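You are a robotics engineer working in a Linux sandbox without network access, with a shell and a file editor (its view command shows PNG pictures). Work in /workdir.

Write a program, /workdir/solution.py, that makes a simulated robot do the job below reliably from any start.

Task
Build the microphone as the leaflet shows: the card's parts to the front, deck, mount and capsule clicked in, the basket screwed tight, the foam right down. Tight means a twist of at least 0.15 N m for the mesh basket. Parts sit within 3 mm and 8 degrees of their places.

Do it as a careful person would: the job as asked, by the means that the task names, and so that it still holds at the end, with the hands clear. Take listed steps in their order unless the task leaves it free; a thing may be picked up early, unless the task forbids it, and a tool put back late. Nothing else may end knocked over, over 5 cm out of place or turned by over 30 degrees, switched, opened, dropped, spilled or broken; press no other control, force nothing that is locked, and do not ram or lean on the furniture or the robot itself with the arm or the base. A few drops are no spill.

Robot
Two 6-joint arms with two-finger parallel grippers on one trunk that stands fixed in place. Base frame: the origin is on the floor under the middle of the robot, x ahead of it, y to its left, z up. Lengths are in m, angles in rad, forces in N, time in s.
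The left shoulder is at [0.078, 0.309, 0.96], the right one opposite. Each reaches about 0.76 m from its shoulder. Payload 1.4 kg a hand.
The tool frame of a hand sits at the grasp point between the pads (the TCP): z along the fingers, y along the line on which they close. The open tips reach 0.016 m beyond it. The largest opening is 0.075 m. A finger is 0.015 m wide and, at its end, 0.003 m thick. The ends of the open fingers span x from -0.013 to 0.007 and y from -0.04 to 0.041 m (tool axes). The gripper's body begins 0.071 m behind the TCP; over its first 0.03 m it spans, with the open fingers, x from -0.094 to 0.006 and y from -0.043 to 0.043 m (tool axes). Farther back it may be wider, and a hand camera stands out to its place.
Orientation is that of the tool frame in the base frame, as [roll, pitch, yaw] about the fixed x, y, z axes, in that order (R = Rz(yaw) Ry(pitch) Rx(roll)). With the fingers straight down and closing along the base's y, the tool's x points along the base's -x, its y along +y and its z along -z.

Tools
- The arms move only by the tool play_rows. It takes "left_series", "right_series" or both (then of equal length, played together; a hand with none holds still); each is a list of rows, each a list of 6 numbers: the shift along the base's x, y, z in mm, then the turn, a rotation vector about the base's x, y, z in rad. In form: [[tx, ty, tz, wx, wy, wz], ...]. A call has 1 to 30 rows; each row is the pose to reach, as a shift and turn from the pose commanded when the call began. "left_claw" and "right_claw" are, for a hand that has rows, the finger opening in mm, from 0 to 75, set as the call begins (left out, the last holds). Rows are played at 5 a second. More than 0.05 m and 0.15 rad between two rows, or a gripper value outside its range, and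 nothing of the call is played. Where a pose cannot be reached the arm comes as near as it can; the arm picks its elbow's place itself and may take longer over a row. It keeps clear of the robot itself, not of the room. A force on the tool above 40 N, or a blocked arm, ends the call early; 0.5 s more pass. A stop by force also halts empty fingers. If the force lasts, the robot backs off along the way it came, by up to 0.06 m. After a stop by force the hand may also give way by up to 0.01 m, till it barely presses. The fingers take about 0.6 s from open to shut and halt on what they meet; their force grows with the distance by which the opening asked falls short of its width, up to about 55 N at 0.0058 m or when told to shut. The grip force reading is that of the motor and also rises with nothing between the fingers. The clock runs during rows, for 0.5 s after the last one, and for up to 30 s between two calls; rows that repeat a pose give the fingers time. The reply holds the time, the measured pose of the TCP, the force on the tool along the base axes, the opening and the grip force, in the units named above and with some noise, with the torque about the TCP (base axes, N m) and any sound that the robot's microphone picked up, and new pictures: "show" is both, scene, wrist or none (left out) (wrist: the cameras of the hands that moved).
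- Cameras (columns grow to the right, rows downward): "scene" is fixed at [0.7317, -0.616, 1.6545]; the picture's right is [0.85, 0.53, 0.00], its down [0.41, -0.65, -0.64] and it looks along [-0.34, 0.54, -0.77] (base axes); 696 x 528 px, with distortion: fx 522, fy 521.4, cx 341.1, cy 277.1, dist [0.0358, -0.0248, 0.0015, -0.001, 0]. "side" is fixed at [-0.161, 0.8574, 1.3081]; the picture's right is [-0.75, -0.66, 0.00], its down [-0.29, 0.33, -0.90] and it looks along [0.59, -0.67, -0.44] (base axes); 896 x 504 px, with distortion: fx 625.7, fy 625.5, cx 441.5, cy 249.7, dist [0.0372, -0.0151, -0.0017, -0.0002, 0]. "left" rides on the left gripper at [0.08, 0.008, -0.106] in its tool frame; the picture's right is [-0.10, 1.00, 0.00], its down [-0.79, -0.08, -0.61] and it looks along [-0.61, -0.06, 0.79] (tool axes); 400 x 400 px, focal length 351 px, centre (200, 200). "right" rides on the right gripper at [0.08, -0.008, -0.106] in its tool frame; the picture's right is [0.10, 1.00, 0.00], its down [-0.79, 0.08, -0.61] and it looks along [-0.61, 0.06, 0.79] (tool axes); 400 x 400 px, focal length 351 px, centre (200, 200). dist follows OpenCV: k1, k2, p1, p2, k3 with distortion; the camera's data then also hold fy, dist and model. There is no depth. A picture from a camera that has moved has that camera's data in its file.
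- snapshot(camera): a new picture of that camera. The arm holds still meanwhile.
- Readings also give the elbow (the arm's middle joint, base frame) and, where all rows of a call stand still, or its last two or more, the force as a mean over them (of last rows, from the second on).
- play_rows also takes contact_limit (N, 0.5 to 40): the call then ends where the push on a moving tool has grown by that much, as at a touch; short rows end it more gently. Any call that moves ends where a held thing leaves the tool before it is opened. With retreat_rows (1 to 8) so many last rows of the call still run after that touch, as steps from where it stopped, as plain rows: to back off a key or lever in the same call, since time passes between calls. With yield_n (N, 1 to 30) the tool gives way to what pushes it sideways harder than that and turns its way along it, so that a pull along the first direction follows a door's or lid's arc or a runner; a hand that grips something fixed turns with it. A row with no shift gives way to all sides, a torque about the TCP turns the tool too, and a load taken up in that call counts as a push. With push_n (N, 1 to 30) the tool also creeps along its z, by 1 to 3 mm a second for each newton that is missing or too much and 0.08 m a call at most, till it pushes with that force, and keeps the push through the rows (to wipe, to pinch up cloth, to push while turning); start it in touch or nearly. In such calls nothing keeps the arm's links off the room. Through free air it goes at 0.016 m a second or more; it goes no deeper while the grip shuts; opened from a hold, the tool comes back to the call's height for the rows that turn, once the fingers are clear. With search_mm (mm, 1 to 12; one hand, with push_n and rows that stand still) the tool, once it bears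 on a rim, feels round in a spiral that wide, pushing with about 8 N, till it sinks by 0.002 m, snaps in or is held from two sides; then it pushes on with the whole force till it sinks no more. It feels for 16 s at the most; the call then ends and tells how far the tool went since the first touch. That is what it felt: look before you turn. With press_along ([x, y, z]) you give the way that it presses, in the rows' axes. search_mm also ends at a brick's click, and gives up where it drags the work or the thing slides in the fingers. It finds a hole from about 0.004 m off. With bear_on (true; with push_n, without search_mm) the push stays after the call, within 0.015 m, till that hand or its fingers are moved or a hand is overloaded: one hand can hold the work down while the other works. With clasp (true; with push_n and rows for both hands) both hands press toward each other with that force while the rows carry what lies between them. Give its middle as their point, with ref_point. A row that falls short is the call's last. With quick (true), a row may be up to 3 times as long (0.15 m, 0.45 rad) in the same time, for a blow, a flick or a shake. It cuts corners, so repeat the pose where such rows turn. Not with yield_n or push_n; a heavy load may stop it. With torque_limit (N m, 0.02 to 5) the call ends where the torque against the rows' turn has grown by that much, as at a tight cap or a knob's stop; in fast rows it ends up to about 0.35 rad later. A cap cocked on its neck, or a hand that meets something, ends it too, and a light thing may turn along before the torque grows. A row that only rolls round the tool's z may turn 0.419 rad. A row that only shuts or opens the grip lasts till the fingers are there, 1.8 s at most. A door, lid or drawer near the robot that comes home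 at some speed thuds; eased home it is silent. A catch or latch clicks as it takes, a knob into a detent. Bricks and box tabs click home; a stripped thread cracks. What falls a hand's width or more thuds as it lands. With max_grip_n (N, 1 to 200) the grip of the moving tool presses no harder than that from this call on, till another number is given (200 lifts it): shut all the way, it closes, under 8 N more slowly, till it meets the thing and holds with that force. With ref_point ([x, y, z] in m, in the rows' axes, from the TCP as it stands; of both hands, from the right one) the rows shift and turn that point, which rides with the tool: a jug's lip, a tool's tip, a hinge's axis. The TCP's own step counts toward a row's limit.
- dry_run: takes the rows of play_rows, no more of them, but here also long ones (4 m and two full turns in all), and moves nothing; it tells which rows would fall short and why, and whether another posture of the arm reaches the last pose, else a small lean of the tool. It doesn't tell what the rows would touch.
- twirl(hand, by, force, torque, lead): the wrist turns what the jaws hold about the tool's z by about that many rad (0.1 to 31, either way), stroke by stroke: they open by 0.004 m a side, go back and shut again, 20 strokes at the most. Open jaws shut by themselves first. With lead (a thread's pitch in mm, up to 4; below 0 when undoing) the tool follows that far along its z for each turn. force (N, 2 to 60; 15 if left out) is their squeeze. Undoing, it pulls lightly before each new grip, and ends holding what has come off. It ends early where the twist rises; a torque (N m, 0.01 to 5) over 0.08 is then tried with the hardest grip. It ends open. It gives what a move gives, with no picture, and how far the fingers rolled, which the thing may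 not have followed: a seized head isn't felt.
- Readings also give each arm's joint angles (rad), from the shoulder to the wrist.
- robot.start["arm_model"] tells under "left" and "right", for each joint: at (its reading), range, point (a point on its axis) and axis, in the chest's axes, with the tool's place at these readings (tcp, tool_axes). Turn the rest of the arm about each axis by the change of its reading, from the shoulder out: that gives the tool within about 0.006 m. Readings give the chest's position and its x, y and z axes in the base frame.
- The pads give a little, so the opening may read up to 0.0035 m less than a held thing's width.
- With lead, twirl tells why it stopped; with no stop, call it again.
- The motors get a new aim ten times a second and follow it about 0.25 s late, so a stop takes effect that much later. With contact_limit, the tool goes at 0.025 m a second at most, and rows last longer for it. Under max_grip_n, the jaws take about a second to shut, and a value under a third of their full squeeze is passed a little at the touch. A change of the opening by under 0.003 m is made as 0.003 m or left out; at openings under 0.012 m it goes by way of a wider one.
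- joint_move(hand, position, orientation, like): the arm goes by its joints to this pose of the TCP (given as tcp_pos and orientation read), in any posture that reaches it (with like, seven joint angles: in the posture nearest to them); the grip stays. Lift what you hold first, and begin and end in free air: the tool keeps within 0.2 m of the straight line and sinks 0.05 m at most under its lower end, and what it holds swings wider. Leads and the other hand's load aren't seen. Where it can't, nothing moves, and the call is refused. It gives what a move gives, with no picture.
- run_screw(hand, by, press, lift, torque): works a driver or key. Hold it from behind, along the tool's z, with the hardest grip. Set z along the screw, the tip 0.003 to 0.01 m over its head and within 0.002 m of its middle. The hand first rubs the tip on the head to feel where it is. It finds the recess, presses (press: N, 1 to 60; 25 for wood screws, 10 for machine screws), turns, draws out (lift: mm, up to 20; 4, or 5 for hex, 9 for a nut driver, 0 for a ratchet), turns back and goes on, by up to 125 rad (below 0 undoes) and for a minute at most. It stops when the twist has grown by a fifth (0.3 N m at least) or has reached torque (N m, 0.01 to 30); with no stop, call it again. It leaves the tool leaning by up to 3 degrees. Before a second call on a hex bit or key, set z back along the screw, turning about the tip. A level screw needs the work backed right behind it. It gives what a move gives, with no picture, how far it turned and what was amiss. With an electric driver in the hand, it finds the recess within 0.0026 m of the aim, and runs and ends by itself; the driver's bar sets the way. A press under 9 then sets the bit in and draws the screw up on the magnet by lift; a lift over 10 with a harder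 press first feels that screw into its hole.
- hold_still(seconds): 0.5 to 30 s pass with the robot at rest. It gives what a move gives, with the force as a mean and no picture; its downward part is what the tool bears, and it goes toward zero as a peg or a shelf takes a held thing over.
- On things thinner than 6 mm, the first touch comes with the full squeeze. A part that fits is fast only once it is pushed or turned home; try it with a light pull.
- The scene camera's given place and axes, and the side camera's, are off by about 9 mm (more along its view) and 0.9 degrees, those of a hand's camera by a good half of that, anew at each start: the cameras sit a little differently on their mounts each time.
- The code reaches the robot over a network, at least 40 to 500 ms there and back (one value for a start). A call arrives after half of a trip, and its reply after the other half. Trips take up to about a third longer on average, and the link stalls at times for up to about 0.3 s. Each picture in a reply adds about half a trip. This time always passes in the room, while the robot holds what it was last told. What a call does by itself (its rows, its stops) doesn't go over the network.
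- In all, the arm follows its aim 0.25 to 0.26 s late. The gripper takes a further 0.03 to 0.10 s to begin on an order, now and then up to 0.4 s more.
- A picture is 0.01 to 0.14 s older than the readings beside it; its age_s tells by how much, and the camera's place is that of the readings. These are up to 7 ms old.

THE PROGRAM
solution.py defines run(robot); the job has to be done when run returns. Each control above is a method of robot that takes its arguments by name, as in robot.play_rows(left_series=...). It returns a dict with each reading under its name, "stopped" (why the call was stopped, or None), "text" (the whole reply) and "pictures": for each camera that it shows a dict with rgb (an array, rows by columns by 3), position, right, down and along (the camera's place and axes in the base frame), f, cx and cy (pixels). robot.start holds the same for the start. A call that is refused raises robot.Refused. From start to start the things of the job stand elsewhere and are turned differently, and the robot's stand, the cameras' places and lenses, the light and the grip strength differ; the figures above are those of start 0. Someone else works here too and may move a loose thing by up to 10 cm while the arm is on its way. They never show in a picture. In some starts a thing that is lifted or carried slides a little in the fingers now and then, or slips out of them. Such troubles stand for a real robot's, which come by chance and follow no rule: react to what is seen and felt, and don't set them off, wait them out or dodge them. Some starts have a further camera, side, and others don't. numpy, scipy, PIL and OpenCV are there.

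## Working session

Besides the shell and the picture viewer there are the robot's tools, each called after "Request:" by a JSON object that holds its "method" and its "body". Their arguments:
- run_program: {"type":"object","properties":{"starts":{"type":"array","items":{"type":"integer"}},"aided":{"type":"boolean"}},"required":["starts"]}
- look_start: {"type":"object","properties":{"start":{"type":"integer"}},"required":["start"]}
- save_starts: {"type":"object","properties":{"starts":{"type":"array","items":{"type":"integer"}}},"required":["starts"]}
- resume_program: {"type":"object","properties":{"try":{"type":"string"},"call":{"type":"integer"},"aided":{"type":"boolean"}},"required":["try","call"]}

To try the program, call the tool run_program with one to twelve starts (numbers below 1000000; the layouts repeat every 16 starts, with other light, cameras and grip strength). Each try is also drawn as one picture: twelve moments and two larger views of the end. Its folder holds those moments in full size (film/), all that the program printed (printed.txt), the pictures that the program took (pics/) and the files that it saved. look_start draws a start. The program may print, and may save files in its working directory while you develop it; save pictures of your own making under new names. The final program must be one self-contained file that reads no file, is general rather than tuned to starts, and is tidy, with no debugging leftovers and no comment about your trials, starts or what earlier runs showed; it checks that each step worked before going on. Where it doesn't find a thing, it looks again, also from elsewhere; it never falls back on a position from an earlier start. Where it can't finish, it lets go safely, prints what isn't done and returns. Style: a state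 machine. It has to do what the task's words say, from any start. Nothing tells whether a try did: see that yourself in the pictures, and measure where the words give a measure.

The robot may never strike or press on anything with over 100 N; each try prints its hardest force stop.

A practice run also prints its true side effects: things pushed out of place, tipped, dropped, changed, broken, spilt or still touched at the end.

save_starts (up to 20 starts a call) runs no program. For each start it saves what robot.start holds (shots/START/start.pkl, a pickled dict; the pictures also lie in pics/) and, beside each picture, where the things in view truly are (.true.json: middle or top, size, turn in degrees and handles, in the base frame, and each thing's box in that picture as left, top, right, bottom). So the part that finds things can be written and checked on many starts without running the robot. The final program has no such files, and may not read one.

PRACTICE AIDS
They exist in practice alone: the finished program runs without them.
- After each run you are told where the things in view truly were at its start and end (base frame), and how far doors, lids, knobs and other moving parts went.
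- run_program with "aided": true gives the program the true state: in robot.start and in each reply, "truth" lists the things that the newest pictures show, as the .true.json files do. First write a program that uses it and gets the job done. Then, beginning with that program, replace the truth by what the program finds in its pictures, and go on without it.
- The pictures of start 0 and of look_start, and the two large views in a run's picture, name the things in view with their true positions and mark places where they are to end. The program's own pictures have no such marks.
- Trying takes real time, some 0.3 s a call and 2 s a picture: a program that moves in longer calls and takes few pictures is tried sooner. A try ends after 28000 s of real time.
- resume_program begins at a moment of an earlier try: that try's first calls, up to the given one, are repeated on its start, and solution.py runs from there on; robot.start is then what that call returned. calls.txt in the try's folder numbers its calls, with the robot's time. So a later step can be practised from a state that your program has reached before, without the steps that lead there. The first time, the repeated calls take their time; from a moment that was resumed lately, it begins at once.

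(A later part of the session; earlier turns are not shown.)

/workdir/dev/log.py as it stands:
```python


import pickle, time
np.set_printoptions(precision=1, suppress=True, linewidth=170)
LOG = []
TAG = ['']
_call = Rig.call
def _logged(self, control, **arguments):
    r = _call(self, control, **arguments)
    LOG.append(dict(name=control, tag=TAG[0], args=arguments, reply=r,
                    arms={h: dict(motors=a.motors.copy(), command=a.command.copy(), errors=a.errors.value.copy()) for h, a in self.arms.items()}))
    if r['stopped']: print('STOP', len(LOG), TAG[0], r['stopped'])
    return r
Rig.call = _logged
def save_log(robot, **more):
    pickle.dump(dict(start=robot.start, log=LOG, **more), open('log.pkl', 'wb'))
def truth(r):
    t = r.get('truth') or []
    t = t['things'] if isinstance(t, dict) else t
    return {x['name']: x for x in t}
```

```bash
cd /workdir && ls src dev && wc -l src/*.py && cat b.sh
```

```text
dev:
aid.py
base0.py
cal.pkl
cal0.py
dims.json
e1.py
e10.py
e11.py
e2.py
e3.py
e4.py
e5.py
e6.py
e7.py
e8.py
e9.py
fake.py
kin0.py
log.py
mkcache.py
mont.py
off.py
show.py
sub.py
t1.py
t10.py
t11.py
t12.py
t13.py
t14.py
t15.py
t16.py
t17.py
t18.py
t19.py
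t2.py
t20.py
t21.py
t22.py
t23.py
t24.py
t25.py
t26.py
t27.py
t28.py
t29.py
t3.py
t30.py
t31.py
t32.py
t33.py
t34.py
t4.py
t5.py
t6.py
t7.py
t8.py
t9.py

src:
m1_geom.py
m2_arm.py
m3_plan.py
m4_shapes.py
m5_vision.py
m6_parts.py
m7_find.py
m8_bench.py
m9_choose.py
ma_hands.py
   165 src/m1_geom.py
   199 src/m2_arm.py
   189 src/m3_plan.py
   146 src/m4_shapes.py
   343 src/m5_vision.py
   145 src/m6_parts.py
   270 src/m7_find.py
   118 src/m8_bench.py
   207 src/m9_choose.py
   184 src/ma_hands.py
  1966 total
#!/bin/bash
# usage: b.sh dev/eN.py [statefile]
cd /workdir; cat src/m*.py dev/log.py dev/aid.py > solution.py
if [ -n "$2" ]; then python3 -c "
import base64,sys,pickle;b=open('$2','rb').read();print('import base64\nSTATE=pickle.loads(base64.b64decode(%r))'%base64.b64encode(b));print('calls',pickle.loads(b)['calls'],file=sys.stderr)" >> solution.py; else echo "STATE=None" >> solution.py; fi
cat $1 >> solution.py; python3 -c "exec(open('solution.py').read())"
```

```bash
cd /workdir && cat src/m1_geom.py src/m2_arm.py
```

```text
import functools
import itertools
from typing import NamedTuple

import cv2
import numpy as np
from scipy.ndimage import gaussian_filter
from scipy.sparse.csgraph import dijkstra
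from scipy.spatial import ConvexHull
from scipy.stats.qmc import Halton

# ----------------------------------------------------------------------------- rigid motions

X, Y, Z = np.eye(3)
ORIGIN = np.zeros(3)


def norm(v):
    return np.linalg.norm(v, axis=-1)


def unit(v):
    v = np.asarray(v, float)
    return v / np.maximum(norm(v), 1e-12)[..., None]


def rotation(vector):
    """Rotation matrices for rotation vectors."""
    v = np.asarray(vector, float)
    angle = np.maximum(norm(v), 1e-12)[..., None, None]
    cross = np.zeros(v.shape + (3,))
    cross[..., 2, 1], cross[..., 0, 2], cross[..., 1, 0] = v[..., 0], v[..., 1], v[..., 2]
    cross = (cross - np.swapaxes(cross, -1, -2)) / angle
    return np.eye(3) + np.sin(angle) * cross + (1 - np.cos(angle)) * (cross @ cross)


def rotation_vector(R):
    """Rotation vectors for rotation matrices that turn by less than half a turn."""
    v = np.stack([R[..., 2, 1] - R[..., 1, 2], R[..., 0, 2] - R[..., 2, 0], R[..., 1, 0] - R[..., 0, 1]], -1) / 2
    cos = (R[..., 0, 0] + R[..., 1, 1] + R[..., 2, 2] - 1) / 2
    return unit(v) * np.arctan2(norm(v), cos)[..., None]


def about(axis, angle):
    return rotation(np.asarray(angle, float)[..., None] * axis)


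def frame(position=ORIGIN, R=np.eye(3)):
    """Poses as 4 x 4 matrices."""
    position = np.asarray(position, float)
    T = np.zeros(np.broadcast_shapes(position.shape[:-1], R.shape[:-2]) + (4, 4))
    T[..., :3, :3], T[..., :3, 3], T[..., 3, 3] = R, position, 1
    return T


def turned(axis, angle):
    return frame(ORIGIN, about(axis, angle))


def small_motion(x):
    """The pose for a shift x[:3] and a rotation vector x[3:]."""
    return frame(x[..., :3], rotation(x[..., 3:6]))


def inverse(T):
    R = np.swapaxes(T[..., :3, :3], -1, -2)
    return frame(-(R @ T[..., :3, 3:])[..., 0], R)


def rigid(T):
    """T without the rounding errors that long chains of poses gather."""
    u, _, v = np.linalg.svd(T[:3, :3])
    return frame(T[:3, 3], u @ v)


def transform(T, points):
    return np.asarray(points, float) @ np.swapaxes(T[..., :3, :3], -1, -2) + (
        T[..., None, :3, 3] if np.ndim(points) > 1 else T[..., :3, 3])


def nudged(T, x):
    """T shifted by x[:3] and turned by x[3:] about its own origin, both in the outer axes."""
    return frame(T[..., :3, 3] + x[..., :3], rotation(x[..., 3:]) @ T[..., :3, :3])


def difference(A, B):
    """The nudge that takes B to A."""
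    turn = A[..., :3, :3] @ np.swapaxes(B[..., :3, :3], -1, -2)
    return np.concatenate([A[..., :3, 3] - B[..., :3, 3], rotation_vector(turn)], -1)


def shifted(T, shift):
    return frame(T[..., :3, 3] + shift, T[..., :3, :3])


def wrapped(angle, period=2 * np.pi):
    return (angle + period / 2) % period - period / 2


def heading(v):
    return np.arctan2(v[..., 1], v[..., 0])


def grid(*axes):
    """All combinations of the values on the axes, one flat array for each axis."""
    return [a.ravel() for a in np.meshgrid(*axes, indexing="ij")]


# ----------------------------------------------------------------------------- kinematics

HANDS = ("left", "right")
SHOULDER = {"left": np.array([0.06, 0.3, 0.96]), "right": np.array([0.06, -0.3, 0.96])}
JOINT_SIGN = {"left": np.array([-1., 1, 1, 1, -1, -1]), "right": np.ones(6)}
SHOULDER_REACH, UPPER_ARM, WRIST_LINK = 0.02, 0.264, 0.074
FOREARM = np.array([0.245, 0, 0.06])
WRIST_TO_TCP = np.array([0.044, 0, 0.1663])
FINGERS_DOWN = np.diag([-1., 1, -1])
JOINT_LOW = np.array([-2.3, -1.4, 0.42, -1.47, -1.35, -1.99])
JOINT_HIGH = np.array([2.3, 1.95, 2.92, 1.47, 1.35, 1.99])


def chain(q):
    """Tool pose, joint places and joint axes in the shoulder's frame."""
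    q = np.asarray(q, float)
    R1 = about(Z, q[..., 0])
    pitch = np.cumsum(q[..., 1:4], -1) - np.array([0, 0.5, 1]) * np.pi
    R2, R3, R4 = np.moveaxis(R1[..., None, :, :] @ about(Y, pitch), -3, 0)
    p2 = R1[..., 0] * SHOULDER_REACH
    p3 = p2 + R2[..., 2] * UPPER_ARM
    p4 = p3 + R3 @ FOREARM
    p5 = p4 - R4[..., 2] * WRIST_LINK
    R = R4 @ about(X, -q[..., 4]) @ about(Z, -q[..., 5]) @ FINGERS_DOWN
    places = np.stack([0 * p2, p2, p3, p4, p5, p5], -2)
    axes = np.stack([R1[..., 2], R1[..., 1], R1[..., 1], R1[..., 1], -R4[..., 0], R[..., 2]], -2)
    return frame(p5 + R @ WRIST_TO_TCP, R), places, axes


def jacobian(q, point=ORIGIN):
    """Shift of a point of the tool, and its turn, for each joint's turn."""
    tool, places, axes = chain(q)
    lever = (tool[..., :3, 3] + tool[..., :3, :3] @ point)[..., None, :] - places
    return np.swapaxes(np.concatenate([np.cross(axes, lever), axes], -1), -1, -2)


def solve_joints(T):
    """Joint angles for tool poses in the shoulder's frame; NaN where the arm is too short."""
    wrist = T[..., :3, 3] - T[..., :3, :3] @ WRIST_TO_TCP
    q1 = heading(wrist)
    M = about(Z, -q1) @ T[..., :3, :3] @ FINGERS_DOWN
    q5 = np.arcsin(np.clip(M[..., 1, 2], -1, 1))
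    q6 = np.arctan2(-M[..., 1, 0], M[..., 1, 1])
    pitch = np.arctan2(M[..., 0, 2], M[..., 2, 2])
    out = norm(wrist[..., :2]) - SHOULDER_REACH + WRIST_LINK * np.sin(pitch)
    up = wrist[..., 2] + WRIST_LINK * np.cos(pitch)
    forearm = norm(FOREARM)
    cos = (out ** 2 + up ** 2 - UPPER_ARM ** 2 - forearm ** 2) / (2 * UPPER_ARM * forearm)
    bend = np.where(np.abs(cos) < 1, np.arccos(np.clip(cos, -1, 1)), np.nan)
    q2 = np.arctan2(out, up) - np.arctan2(forearm * np.sin(bend), UPPER_ARM + forearm * np.cos(bend))
    q3 = bend + np.arctan2(FOREARM[2], FOREARM[0])
    return np.stack([q1, q2, q3, pitch + np.pi - q2 - q3, q5, q6], -1)


def tool_axes(azimuth, tilt, roll=0.0):
    """Fingers tilted from straight down toward the azimuth, then rolled about themselves."""
    return about(Z, azimuth) @ about(Y, -np.asarray(tilt)) @ FINGERS_DOWN @ about(Z, roll)


# ----------------------------------------------------------------------------- the arms

STIFFNESS = np.array([80., 80, 80, 10, 10, 10])
FRICTION_LAG = np.array([[7., 22, 14, 20, 18, 17], [7, 32, 20, 23, 18, 17]]) * 1e-3
JOINT_JERK = np.array([1., 2, 2, 2.5, 2.5, 2.5]) * 1e-3
JOINT_SETS = np.array(list(itertools.product((0., 1.), repeat=6)))[1:]
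HAND_MASS_CENTRE = np.array([-0.03, 0, -0.1])
WIDE_OPEN = 0.075

# What the readings leave out: joint offsets, the shoulder's and the camera's seats, and sag.
ARM_ERROR_MEAN = np.r_[np.zeros(10), -0.008, np.zeros(7), 0.028, 0.0, 0.125, 0.15, 0.15]
ARM_ERROR_SPREAD = np.r_[0.02, 0.02, 0.02, 0.045, 0.035, 0.035, [0.006] * 3, 0.006, 0.01, 0.002,
                         [0.005] * 3, [0.008] * 3, 0.02, 0.015, 0.05, 0.04, 0.03]


class Trouble(Exception):
    """A step did not work out."""


class Unknown:
    """A Gaussian belief about some numbers, with the best guess in value."""

    def __init__(self, spread, mean=0.0):
        self.root = np.diag(spread)
        self.mean = np.zeros(len(spread)) + mean
        self.value = self.mean.copy()


def bent_joints(motors, errors):
    """True joint angles for motor angles, given the arm's errors."""
    tool, places, axes = chain(motors)
    levers = transform(tool, HAND_MASS_CENTRE)[..., None, :] - places
    load = (axes * np.cross(levers, -Z)).sum(-1)
    return motors + errors[..., :6] + load * np.insert(errors[..., 18:], 0, 0, -1)


class Arm:
    """One arm: its readings, its last command and the calibration that links them to the room."""

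    def __init__(self, hand, reply):
        self.hand = hand
        self.errors = Unknown(ARM_ERROR_SPREAD, ARM_ERROR_MEAN)
        self.trim = np.eye(4)
        self.lag = FRICTION_LAG
        self.read(reply)
        self.command = self.motors
        picture = reply["pictures"][hand]
        camera = frame(picture["position"], np.array([picture[k] for k in ("right", "down", "along")]).T)
        self.mount = inverse(self.nominal_pose(self.motors)) @ camera
        self.held, self.grip, self.burden = None, np.eye(4), 0.0

    def _read_motors(self, reply):
        q = np.array(reply[self.hand + "_joint angles"])[[0, 1, 3, 4, 5, 6]]
        q = (q - [0, 0, 0, 0, np.pi / 2, 0]) * JOINT_SIGN[self.hand]
        roll, pitch, yaw = reply[self.hand + "_orientation"]
        pose = frame(reply[self.hand + "_tcp_pos"], about(Z, yaw) @ about(Y, pitch) @ about(X, roll))
        weight = np.array([7., 7, 7, 1, 1, 1])
        A = np.vstack([jacobian(q) * weight[:, None], np.eye(6)])
        b = np.r_[difference(pose, self.nominal_pose(q)) * weight, np.zeros(6)]
        return q + np.linalg.lstsq(A, b, rcond=None)[0]

    def read(self, reply):
        self.motors = self._read_motors(reply)
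        self.opening = reply[self.hand + "_grip_width"]
        self.force = np.array(reply[self.hand + "_contact_force"])
        self.torque = np.array(reply[self.hand + "_wrist_torque"])

    def nominal_pose(self, motors):
        return shifted(chain(motors)[0], SHOULDER[self.hand])

    def base(self, errors=None):
        errors = self.errors.value if errors is None else errors
        return shifted(small_motion(errors[..., 6:12]), SHOULDER[self.hand])

    def camera_seat(self, errors=None):
        errors = self.errors.value if errors is None else errors
        return self.mount @ small_motion(errors[..., 12:18])

    def joints(self):
        return bent_joints(self.motors, self.errors.value)

    def pose(self, q=None):
        return self.base() @ chain(self.joints() if q is None else q)[0] @ self.trim

    def motors_for(self, q):
        motors = q - self.errors.value[:6]
        return motors - (bent_joints(motors, self.errors.value) - q)

    def solve(self, poses):
        """True joint angles for tool poses, and how far they stay within the joints' ranges."""
        q = solve_joints(inverse(self.base()) @ poses @ inverse(self.trim))
        motors = q - self.errors.value[:6]
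        room = np.minimum(motors - JOINT_LOW, JOINT_HIGH - motors).min(-1)
        return np.nan_to_num(q), np.nan_to_num(room, nan=-1.0)


class Rig:
    """Both arms, driven in joint space through the robot's pose rows."""

    def __init__(self, robot):
        self.robot = robot
        self.reply = robot.start
        self.arms = {hand: Arm(hand, robot.start) for hand in HANDS}

    def other(self, arm):
        return next(a for a in self.arms.values() if a is not arm)

    def call(self, control, **arguments):
        self.reply = getattr(self.robot, control)(**arguments)
        for arm in self.arms.values():
            arm.read(self.reply)
        return self.reply

    def synchronise(self, arm):
        """Make the robot's idea of the commanded pose the same as this program's."""
        motors = np.clip(arm.motors, JOINT_LOW - 0.04, JOINT_HIGH + 0.04)
        T = arm.nominal_pose(motors)
        angles = [np.arctan2(T[2, 1], T[2, 2]), -np.arcsin(T[2, 0]), np.arctan2(T[1, 0], T[0, 0])]
        self.call("joint_move", hand=arm.hand, position=T[:3, 3].tolist(), orientation=[float(a) for a in angles],
                  like=list(self.reply[arm.hand + "_joint angles"]))
        arm.command = motors

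    def play(self, arm, commands, **options):
        """Play motor commands, one for each row. Returns why the robot stopped early, or None."""
        commands = np.clip(commands, JOINT_LOW - 0.04, JOINT_HIGH + 0.04)
        rows = [arm.command]
        for command in commands:
            step = difference(arm.nominal_pose(command), arm.nominal_pose(rows[-1]))
            parts = 1 + int(max(norm(step[:3]) / 0.042, norm(step[3:]) / 0.13))
            rows.extend(np.linspace(rows[-1], command, parts + 1)[1:])
        for first in range(1, len(rows), 30):
            batch = np.array(rows[first:first + 30])
            series = difference(arm.nominal_pose(batch), arm.nominal_pose(arm.command)) * [1e3, 1e3, 1e3, 1, 1, 1]
            reply = self.call("play_rows", **{arm.hand + "_series": series.tolist()}, **options)
            arm.command = batch[-1]
            if reply["stopped"] or "out of reach" in reply["text"]:
                arm.command = arm.motors
                return reply["stopped"] or "out of reach"
        return None

    def follow(self, arm, path, push=None, free=True, **options):
        """Move along true joint angles, leading each joint by what its friction and its load hold back.

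        push is a force and torque on the tool's surroundings, for each row, that is kept up at the end.
        After a free move, what the joints fell short by improves the estimate of their friction.
        """
        path = np.asarray(path)
        steps = np.diff([arm.joints(), *path], axis=0)
        way = np.sign(steps) * (np.abs(steps).sum(0) > 0.0015)
        motors = arm.motors_for(path)
        wrench = np.r_[Z * arm.burden, ORIGIN] + (0 if push is None else push)
        strained = motors + np.einsum("...ij,...i->...j", jacobian(path), wrench) / STIFFNESS
        commands = strained + np.where(way > 0, arm.lag[0], arm.lag[1]) * way
        stopped = self.play(arm, [*commands, commands[-1], commands[-1], strained[-1]], **options)
        if free and push is None and not stopped and not arm.burden:
            short = np.clip((motors[-1] - arm.motors) * way[-1], -0.01, 0.01)
            arm.lag = np.clip(arm.lag + 0.7 * short * [way[-1] > 0, way[-1] < 0], -0.005, 0.055)
        return stopped

    def glide(self, arm, goal, step=0.01, **options):
        """Move the tool to a pose in a straight line."""
        start = arm.pose()
        change = difference(goal, start)
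        rows = 2 + int((norm(change[:3]) + 0.1 * norm(change[3:])) / step)
        t = np.linspace(0, 1, rows + 1)[1:, None]
        path, room = arm.solve(nudged(start, change * (1.5 * t - 0.5 * t ** 3)))
        if room.min() < -0.03:
            raise Trouble("a pose is out of reach")
        return self.follow(arm, path, **options)

    def settle(self, arm, goal, point=ORIGIN, tolerance=0.0005, tries=8, upright=0.7):
        """Bring a point of the tool to its place by small steps of as few joints as will do."""
        weight = np.array([1, 1, upright, 0.03, 0.03, 0.03])
        for _ in range(tries):
            error = difference(goal @ frame(point), arm.pose() @ frame(point)) * weight
            J = jacobian(arm.joints(), point) * weight[:, None]
            used = J * JOINT_SETS[:, None]
            steps = np.linalg.solve(np.swapaxes(used, 1, 2) @ used + 1e-5 * np.eye(6), (error @ used)[..., None])[..., 0]
            left = np.hypot(norm(steps @ J.T - error), norm(JOINT_SETS * norm(J.T) * JOINT_JERK))
            if norm(error) < max(tolerance, left.min()):
                break
            self.follow(arm, [arm.joints() + steps[left.argmin()]])
        return norm(difference(goal @ frame(point), arm.pose() @ frame(point))[:3])

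    def relax(self, arm):
        """Take the strain out of the joints."""
        arm.burden = 0.0
        self.play(arm, np.linspace(arm.command, arm.motors, 5)[1:])

    def grip(self, arm, opening, force=200, rows=1):
        options = {arm.hand + "_claw": float(np.clip(opening, 0, WIDE_OPEN) * 1e3), "max_grip_n": force}
        return self.play(arm, [arm.command] * rows, **options)

    def photograph(self, *arms):
        """New pictures from these arms' cameras."""
        rows = {arm.hand + "_series": [[0.0] * 6] for arm in arms}
        return self.call("play_rows", show="wrist", **rows)["pictures"]
```

```bash
cd /workdir && cat src/m3_plan.py src/m4_shapes.py
```

```text
# ----------------------------------------------------------------------------- keeping clear

TABLE, MAT = 0.76, 0.769
FINGER_TIP, FINGER_FRONT = 0.0162, 0.0068
FINGER_LEVELS = np.array([16.2, 12, 8, 3.5, -1, -5.5, -10, -16, -24, -36, -51, -66]) / 1e3


class Block:
    """A box, or a cylinder about its z axis, that is in the way."""

    def __init__(self, pose, half, round_=False):
        self.pose, self.half, self.round = pose, np.asarray(half, float), round_

    def moved(self, pose):
        return Block(pose @ self.pose, self.half, self.round)

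    def top(self):
        return self.pose[2, 3] + np.abs(self.pose[2, :3]) @ self.half

    def skin(self):
        """Points on the block's edges and sides."""
        if self.round:
            angle = np.linspace(0, 2 * np.pi, 6 + int(self.half[0] / 0.003), endpoint=False)
            ring = np.c_[np.cos(angle), np.sin(angle)]
        else:
            ring = np.array(list(itertools.product((-1, 0, 1), repeat=2)))
        levels = np.linspace(-1, 1, 2 + int(self.half[2] / 0.015))
        return transform(self.pose, np.array([(*point, z) for point in ring for z in levels]) * self.half)

    def distance(self, points):
        local = np.abs((points - self.pose[:3, 3]) @ self.pose[:3, :3])
        if self.round:
            beyond = np.stack([norm(local[..., :2]), local[..., 2]], -1) - self.half[1:]
        else:
            beyond = local - self.half
        return norm(np.maximum(beyond, 0)) + np.minimum(beyond.max(-1), 0)


def box_between(low, high, pose=np.eye(4)):
    low, high = np.array(low), np.array(high)
    return Block(pose @ frame((low + high) / 2), (high - low) / 2)


ROBOT_STAND = [box_between((-0.15, -0.45, 0), (0.13, 0.45, 0.91)), Block(frame((0, 0, 1)), (0.06, 0.06, 1), True)]
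TABLE_TOP = box_between((0.2, -1, 0), (1.2, 1, TABLE))


def finger_back(z):
    return -0.0067 - 0.695 * (FINGER_TIP - z)


def finger_thickness(z):
    return np.interp(z, [-0.064, -0.0097, FINGER_TIP], [0.0295, 0.007, 0.0025])


def finger_balls(opening):
    """Points on the edges and faces of both fingers, as balls of no size in the tool frame."""
    balls = []
    for z, side in itertools.product(FINGER_LEVELS, (-1, 1)):
        inner, outer = side * opening / 2, side * (opening / 2 + finger_thickness(z))
        balls += [(x, inner, z, 0) for x in np.linspace(finger_back(z), FINGER_FRONT, 3 if z > -0.02 else 5)]
        balls += [(FINGER_FRONT, outer, z, 0), (finger_back(z), (inner + outer) / 2, z, 0)]
    return np.array(balls)


def hand_balls(arm):
    """Balls that cover the gripper's body and its camera, in the tool frame."""
    camera = transform(arm.mount, [0, 0, -0.011])
    balls = [(x, y, -0.087, 0.018) for x in (-0.08, -0.055, -0.03, -0.006) for y in (-0.04, -0.013, 0.013, 0.04)]
    balls += [(-0.044, 0, z, 0.042) for z in (-0.12, -0.15)] + [(*camera, 0.032)]
    balls += [(*point, 0.017) for point in np.linspace([-0.005, 0, -0.15], camera, 4)[:-1]]
    return np.array(balls)


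def placed_balls(arm, q, balls):
    """Centres and radii of the given tool-frame balls, followed by those that cover the arm's links."""
    tool, places, _ = chain(q)
    links = [places[..., a, None, :] + (places[..., b, None, :] - places[..., a, None, :]) * t[:, None]
             for a, b, t in ((1, 2, np.linspace(0.3, 1, 4)), (2, 3, np.linspace(0.2, 1, 5)), (3, 4, np.ones(1)))]
    centres = np.concatenate([transform(tool, balls[:, :3]), *links], -2)
    return transform(arm.base(), centres), np.r_[balls[:, 3], [0.05] * 7, [0.043] * 3]


class Space:
    """The room as one arm meets it, with a given finger opening and load."""

    def __init__(self, arm, blocks, other=None, opening=None, load=None):
        self.arm, self.blocks = arm, blocks
        self.balls = np.vstack([finger_balls(arm.opening if opening is None else opening), hand_balls(arm)]
                               + ([] if load is None else [load]))
        self.other = other

    def clearance(self, q):
        q = np.asarray(q)
        if q.ndim > 1 and len(q) > 1000:
            return np.concatenate([self.clearance(part) for part in np.array_split(q, 1 + len(q) // 1000)])
        centres, radii = placed_balls(self.arm, q, self.balls)
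        gap = np.full(q.shape[:-1], 0.05)
        for group in (radii == 0, radii > 0):
            points = centres[..., group, :]
            middle = points.mean(-2)
            reach = norm(points - middle[..., None, :]).max(-1) + radii[group].max()
            for block in self.blocks:
                near = block.distance(middle) - reach < gap
                gap[near] = np.minimum(gap[near], (block.distance(points[near]) - radii[group]).min(-1))
        outer = centres[..., :-10, :]
        for block in ROBOT_STAND:
            gap = np.minimum(gap, (block.distance(outer) - radii[:-10]).min(-1))
        own = norm(outer[..., ::4, None, :] - centres[..., None, -10:-3, :]) - radii[:-10:4, None] - radii[-10:-3]
        gap = np.minimum(gap, own.min((-1, -2)) + 0.01)
        if self.other is not None:
            coarse = (radii > 0) | (np.arange(len(radii)) % 4 == 0)
            a, b = centres[..., coarse, :], self.other[0]
            apart = np.sqrt(np.maximum((a * a).sum(-1)[..., None] + (b * b).sum(-1) - 2 * a @ b.T, 0))
            gap = np.minimum(gap, (apart - radii[coarse, None] - self.other[1]).min((-1, -2)) - 0.012)
        return gap

    def is_free(self, a, b, margin):
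        """Whether the straight joint path keeps the margin, which may be less close to its ends."""
        t = np.linspace(0, 1, 3 + int(travel(a, b) / 0.014))
        gaps = self.clearance(a + (b - a) * t[:, None])
        along = t * travel(a, b)
        needed = np.minimum(margin, np.minimum(gaps[0] + 0.2 * along, gaps[-1] + 0.2 * along[::-1]) - 0.002)
        return bool(np.all(gaps >= needed))

    def exits(self, q):
        """Joint angles with the hand raised or drawn back from where it is at q."""
        pose = self.arm.pose(q)
        ways = np.array([Z, -pose[:3, 2], unit(Z - pose[:3, 2]), unit(Z - X)])
        exits, room = self.arm.solve(shifted(pose, np.vstack([ways * distance for distance in (0.03, 0.07, 0.12)])))
        return exits[room > 0.02]

    def route(self, start, goal, margin=0.025):
        """Corners of a free joint path from start to goal, or None."""
        if self.is_free(start, goal, margin):
            return [start, goal]
        random = np.random.default_rng(0)
        spread = random.uniform(0.08, 0.45, (400, 1))
        vias = start + (goal - start) * random.uniform(0, 1, (400, 1)) + random.normal(size=(400, 6)) * spread
        vias += np.array([0, -0.35, 0, 0.1, 0, 0]) * random.uniform(0, 5, (400, 1)) * spread
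        vias = np.clip(vias, JOINT_LOW + 0.08, JOINT_HIGH - 0.08)
        vias = vias[self.clearance(vias) > margin + 0.003]
        vias = vias[np.argsort(travel(start, vias) + travel(vias, goal))]
        nodes = np.vstack([start, goal, self.exits(start), self.exits(goal), vias[:15], vias[15::12]])
        lengths = travel(nodes[:, None], nodes[None]) + 0.04
        tried = set()
        while len(tried) < 400:
            before = dijkstra(lengths, indices=0, return_predecessors=True)[1]
            if before[1] < 0:
                break
            path = [1]
            while path[-1]:
                path.append(before[path[-1]])
            for a, b in zip(path[1:], path):
                if (a, b) not in tried and not self.is_free(nodes[a], nodes[b], margin):
                    lengths[a, b] = lengths[b, a] = np.inf
                tried.add((a, b))
                if np.isinf(lengths[a, b]):
                    break
            else:
                return list(nodes[path[::-1]])
        return self.route(start, goal, margin / 2) if margin > 0.015 else None


def travel(a, b):
    """Roughly how far the hand goes between two sets of joint angles."""
    return norm((np.asarray(b) - a) * [0.5, 0.5, 0.42, 0.26, 0.2, 0.13])


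def sampled(corners, step):
    """A joint path cut into rows, slower at both ends."""
    lengths = np.r_[0, np.cumsum([travel(a, b) for a, b in zip(corners, corners[1:])])]
    t = np.linspace(0, 1, 3 + int(1.3 * lengths[-1] / step))[1:]
    along = (0.4 * t + 0.6 * t * t * (3 - 2 * t)) * lengths[-1]
    return np.stack([np.interp(along, lengths, column) for column in np.transpose(corners)], -1)


def camera_poses(arm, target, distances, pixel, count=1500):
    """Reachable joint angles at which the hand's camera has the target at that pixel, and the lines of sight."""
    random = np.random.default_rng(1)
    azimuth = heading(target - SHOULDER[arm.hand]) + random.uniform(-1.2, 1.2, count)
    axes = tool_axes(azimuth, random.uniform(-0.5, 1.6, count), random.uniform(-1.5, 1.5, count))
    seat = arm.camera_seat()
    ray = seat[:3, :3] @ unit([*((np.array(pixel) - 200) / 351), 1])
    spot = seat[:3, 3] + ray * random.uniform(*distances, (count, 1))
    q, room = arm.solve(frame(target - (axes @ spot[..., None])[..., 0], axes))
    return q[room > 0.05], (axes @ ray)[room > 0.05]


# ----------------------------------------------------------------------------- shapes

# Colours as log(red/green), log(blue/green), log(brightness) and local contrast, taken against
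# the mat's colour: their middle and their spread.
MAT_COLOUR = np.array([116., 93, 97])
COLOURS = {
    "any": None,
    "mat": ((0, 0, 0.05, 0.01), (0.06, 0.07, 0.25, 0.03)),
    "wood": ((0.15, -0.37, 0.2, 0.12), (0.1, 0.12, 0.45, 0.1)),
    "table": ((0.39, -0.36, -0.05, 0.02), (0.11, 0.11, 0.32, 0.04)),
    "finger": ((0.1, -0.12, -0.8, 0.03), (0.12, 0.12, 0.4, 0.05)),
    "black": ((0.1, 0.01, -0.7, 0.04), (0.12, 0.08, 0.45, 0.07)),
    "hole": ((0.18, 0, -1.7, 0.22), (0.16, 0.1, 0.45, 0.12)),
    "green": ((-0.55, -0.53, -0.25, 0.04), (0.27, 0.15, 0.4, 0.06)),
    "blue": ((-0.44, 0.64, -0.27, 0.03), (0.2, 0.16, 0.38, 0.05)),
    "orange": ((0.57, -0.97, -0.1, 0.07), (0.14, 0.27, 0.35, 0.07)),
    "red": ((0.9, -0.07, -0.2, 0.02), (0.35, 0.1, 0.5, 0.04)),
    "label": ((0.85, -0.08, 0, 0.11), (0.5, 0.12, 0.45, 0.07)),
    "brass": ((0.36, -0.8, -0.35, 0.1), (0.24, 0.4, 0.45, 0.09)),
    "steel": ((0.08, -0.07, -0.17, 0.12), (0.17, 0.11, 0.5, 0.09)),
    "mesh": ((0.09, -0.06, -0.38, 0.2), (0.18, 0.1, 0.5, 0.1)),
    "white": ((0, -0.1, 0.55, 0.18), (0.13, 0.1, 0.4, 0.09)),
    "paper": ((0.04, -0.14, 0.35, 0.04), (0.11, 0.1, 0.5, 0.07)),
    "slot": ((0.8, -1.15, -0.55, 0.3), (0.2, 0.3, 0.35, 0.08)),
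    "yellow": ((0.19, -1.0, -0.2, 0.12), (0.14, 0.35, 0.4, 0.08)),
}
MATERIALS = list(COLOURS)


class Solid:
    """A convex solid, kept as its planes and as points along its edges."""

    def __init__(self, material, corners, spacing=0.0015):
        corners = np.unique(np.round(corners, 7), axis=0)
        hull = ConvexHull(corners)
        self.material = MATERIALS.index(material)
        self.corners, self.triangles, self.facing = corners, corners[hull.simplices], hull.equations[:, :3]
        self.centre = (corners.min(0) + corners.max(0)) / 2
        self.radius = norm(corners - self.centre).max()
        self.planes = hull.equations[np.unique(np.round(hull.equations * [1, 1, 1, 30], 3), True, axis=0)[1]]
        face, side = np.nonzero(hull.neighbors > np.arange(len(hull.neighbors))[:, None])
        normals = np.stack([hull.equations[face, :3], hull.equations[hull.neighbors[face, side], :3]], 1)
        a, b = (corners[hull.simplices[face, (side + k) % 3]] for k in (1, 2))
        counts = np.ceil(norm(b - a) / spacing).astype(int) * (norm(normals[:, 0] - normals[:, 1]) > 0.01)
        edge = np.repeat(np.arange(len(a)), counts)
        share = (np.arange(len(edge)) - (np.cumsum(counts) - counts)[edge] + 0.5) / counts[edge]
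        self.points = a[edge] + (b - a)[edge] * share[:, None]
        self.tangents, self.normals = unit(b - a)[edge], normals[edge]
        self.sharp = (self.normals[:, 0] * self.normals[:, 1]).sum(1) < 0.85

    def outline(self, eye):
        """Points and directions of the edges that show from the eye."""
        facing = (self.normals * (eye - self.points)[:, None]).sum(2) > 0
        shown = (facing[:, 0] != facing[:, 1]) | (facing[:, 0] & self.sharp)
        return self.points[shown], self.tangents[shown]

    def contains(self, points):
        return (points @ self.planes[:, :3].T + self.planes[:, 3]).max(-1) < 0

    def hit(self, eye, rays):
        """How far along each ray the solid begins, and its normal there."""
        rate = rays @ self.planes[:, :3].T
        reach = -(self.planes[:, :3] @ eye + self.planes[:, 3]) / np.where(np.abs(rate) < 1e-9, 1e-9, rate)
        entering = np.where(rate < 0, reach, -np.inf)
        enter, leave = entering.max(1), np.where(rate < 0, np.inf, reach).min(1)
        return np.where((enter < leave) & (enter > 0), enter, np.inf), self.planes[entering.argmax(1), :3]


class Shape:
    """The solids that a thing is drawn with, and a ball round them all."""

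    def __init__(self, *solids):
        self.solids = solids
        self.corners = np.vstack([solid.corners for solid in solids])
        self.centre = (self.corners.min(0) + self.corners.max(0)) / 2
        self.radius = norm(self.corners - self.centre).max()
        self.outer = self.corners[ConvexHull(self.corners).vertices]
        self.outer = self.outer[::1 + len(self.outer) // 60]


def limits(extent):
    """Both ends of an extent; a single number stands for its negative and itself."""
    return (-extent, extent) if np.isscalar(extent) else extent


def cuboid(material, x, y, z, spacing=0.0015):
    """A box with the given extents in mm."""
    return Solid(material, np.array(list(itertools.product(*map(limits, (x, y, z))))) / 1e3, spacing)


def sheet(outline, y):
    """A paper prism with an outline of (x, z) between two limits of y, in mm."""
    return Solid("paper", np.array([(x, end, z) for x, z in outline for end in limits(y)]) / 1e3, 0.006)


def lathed(material, profile, pose=np.eye(4), sides=40):
    """The solid that a profile of (radius, height) in mm sweeps about the z axis of a pose."""
    angle = np.arange(sides) * 2 * np.pi / sides
    rings = [np.c_[r * np.cos(angle), r * np.sin(angle), np.full(sides, z)] for r, z in profile]
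    return Solid(material, transform(pose, np.vstack(rings) / 1e3))


def drum(material, radius, low, high, pose=np.eye(4), sides=40):
    return lathed(material, [(radius, low), (radius, high)], pose, sides)


def finger_shape(side):
    """One finger with its pad in the plane y = 0."""
    def section(z):
        return [(FINGER_FRONT, 0, z), (FINGER_FRONT, side * finger_thickness(z), z),
                (finger_back(z), 0, z), (finger_back(z), side * 0.002, z)]
    return Shape(*(Solid("finger", section(a) + section(b)) for a, b in ((FINGER_TIP, -0.0097), (-0.0097, -0.064))))


FINGERS = {side: finger_shape(side) for side in (-1, 1)}
MAT_HALF = np.array([0.094, 0.274])
MAT_GRID = np.array([0.047, 0.04893])
BOARD = Shape(cuboid("mat", 93.6, 273.9, (-1, 0), 0.006), cuboid("wood", 100, 280, (-9, -0.05), 0.3))
RACK_PLACE, HOLDER_PLACE = np.array([-0.045, 0.13, 0]), np.array([-0.045, -0.13, 0])
RACK = Shape(cuboid("wood", 6.6, 21, (0, 9.4)),
             *(cuboid("wood", (1.2 * a, 6.6 * a), (13.5 * b, 21 * b), (9.4, 24.4)) for a in (-1, 1) for b in (-1, 1)))
HOLDER = Shape(cuboid("wood", 9, 12, (0, 11.6)))
LEAFLET = Shape(cuboid("paper", 96.5, 210, (0, 1.5), 0.006), sheet([(-96.5, 1.5), (-95, 1.5), (56.5, 265), (55, 265)], 210),
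                *(sheet([(-95, 1.5), (86, 1.5), (24.5, 210)], (y - 1, y + 1)) for y in (-126, 126)))

# A part's frame sits in the middle of its bottom, with z up and its front toward -y.
FOOT = Shape(drum("black", 56, 0, 11.5, sides=64), drum("steel", 9, 11.5, 27),
             lathed("steel", [(12.5, 27), (21, 38), (23, 44), (23, 47)]), drum("steel", 20.3, 47, 53),
             *(cuboid("brass", (13.5 * a, 18.4 * a), 4.4, (53, 127.6)) for a in (-1, 1)),
             cuboid("label", 19.7, (-47.5, -26.3), (10.5, 11.6)))
CARD = Shape(cuboid("green", 16, 1.2, (0, 66)), cuboid("steel", 9, (-12.4, -1.2), (6, 22)),
             *(drum(material, 3.6, 26.3, 41.6, frame((x, -0.0047, 0)), 16)
               for material, x in (("yellow", -0.006), ("blue", 0.006))))
TUBE = Shape(drum("blue", 22.9, 0, 79.7), drum("any", 20.8, -0.05, 1), drum("any", 20.8, 78.7, 79.75))
DECK = Shape(drum("black", 20.3, 0, 6), drum("steel", 22.8, 6, 15.2), drum("brass", 19.6, 15.2, 21.6),
             drum("black", 11.4, 20.6, 21.63), cuboid("hole", 8.4, 5.9, (20.6, 21.66)))
MOUNT = Shape(Solid("orange", np.array([(a * (8 - cut), b * (5.5 - cut), z) for a in (-1, 1) for b in (-1, 1)
                                        for cut, z in ((1.2, 0), (0, 2), (0, 29))]) / 1e3),
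              cuboid("slot", 4.3, 1.7, (28, 29.05)))
CAPSULE = Shape(drum("brass", 16, -4.8, 4.8, frame((0, 0, 0.0273), about(X, np.pi / 2))),
                cuboid("white", 6.9, 4.7, (8.5, 12.6)), cuboid("steel", 4, 1.3, (0, 8.5)))
BASKET = Shape(drum("steel", 22.9, 0, 14), lathed("mesh", [(22.5, 14), (22.5, 60), (20.5, 65), (17, 68), (6, 69.8)]),
               drum("any", 20, -0.05, 1))
FOAM = Shape(lathed("red", [(28.8, 0), (28.8, 50), (26.2, 58.2), (17.4, 63.2)]))
```

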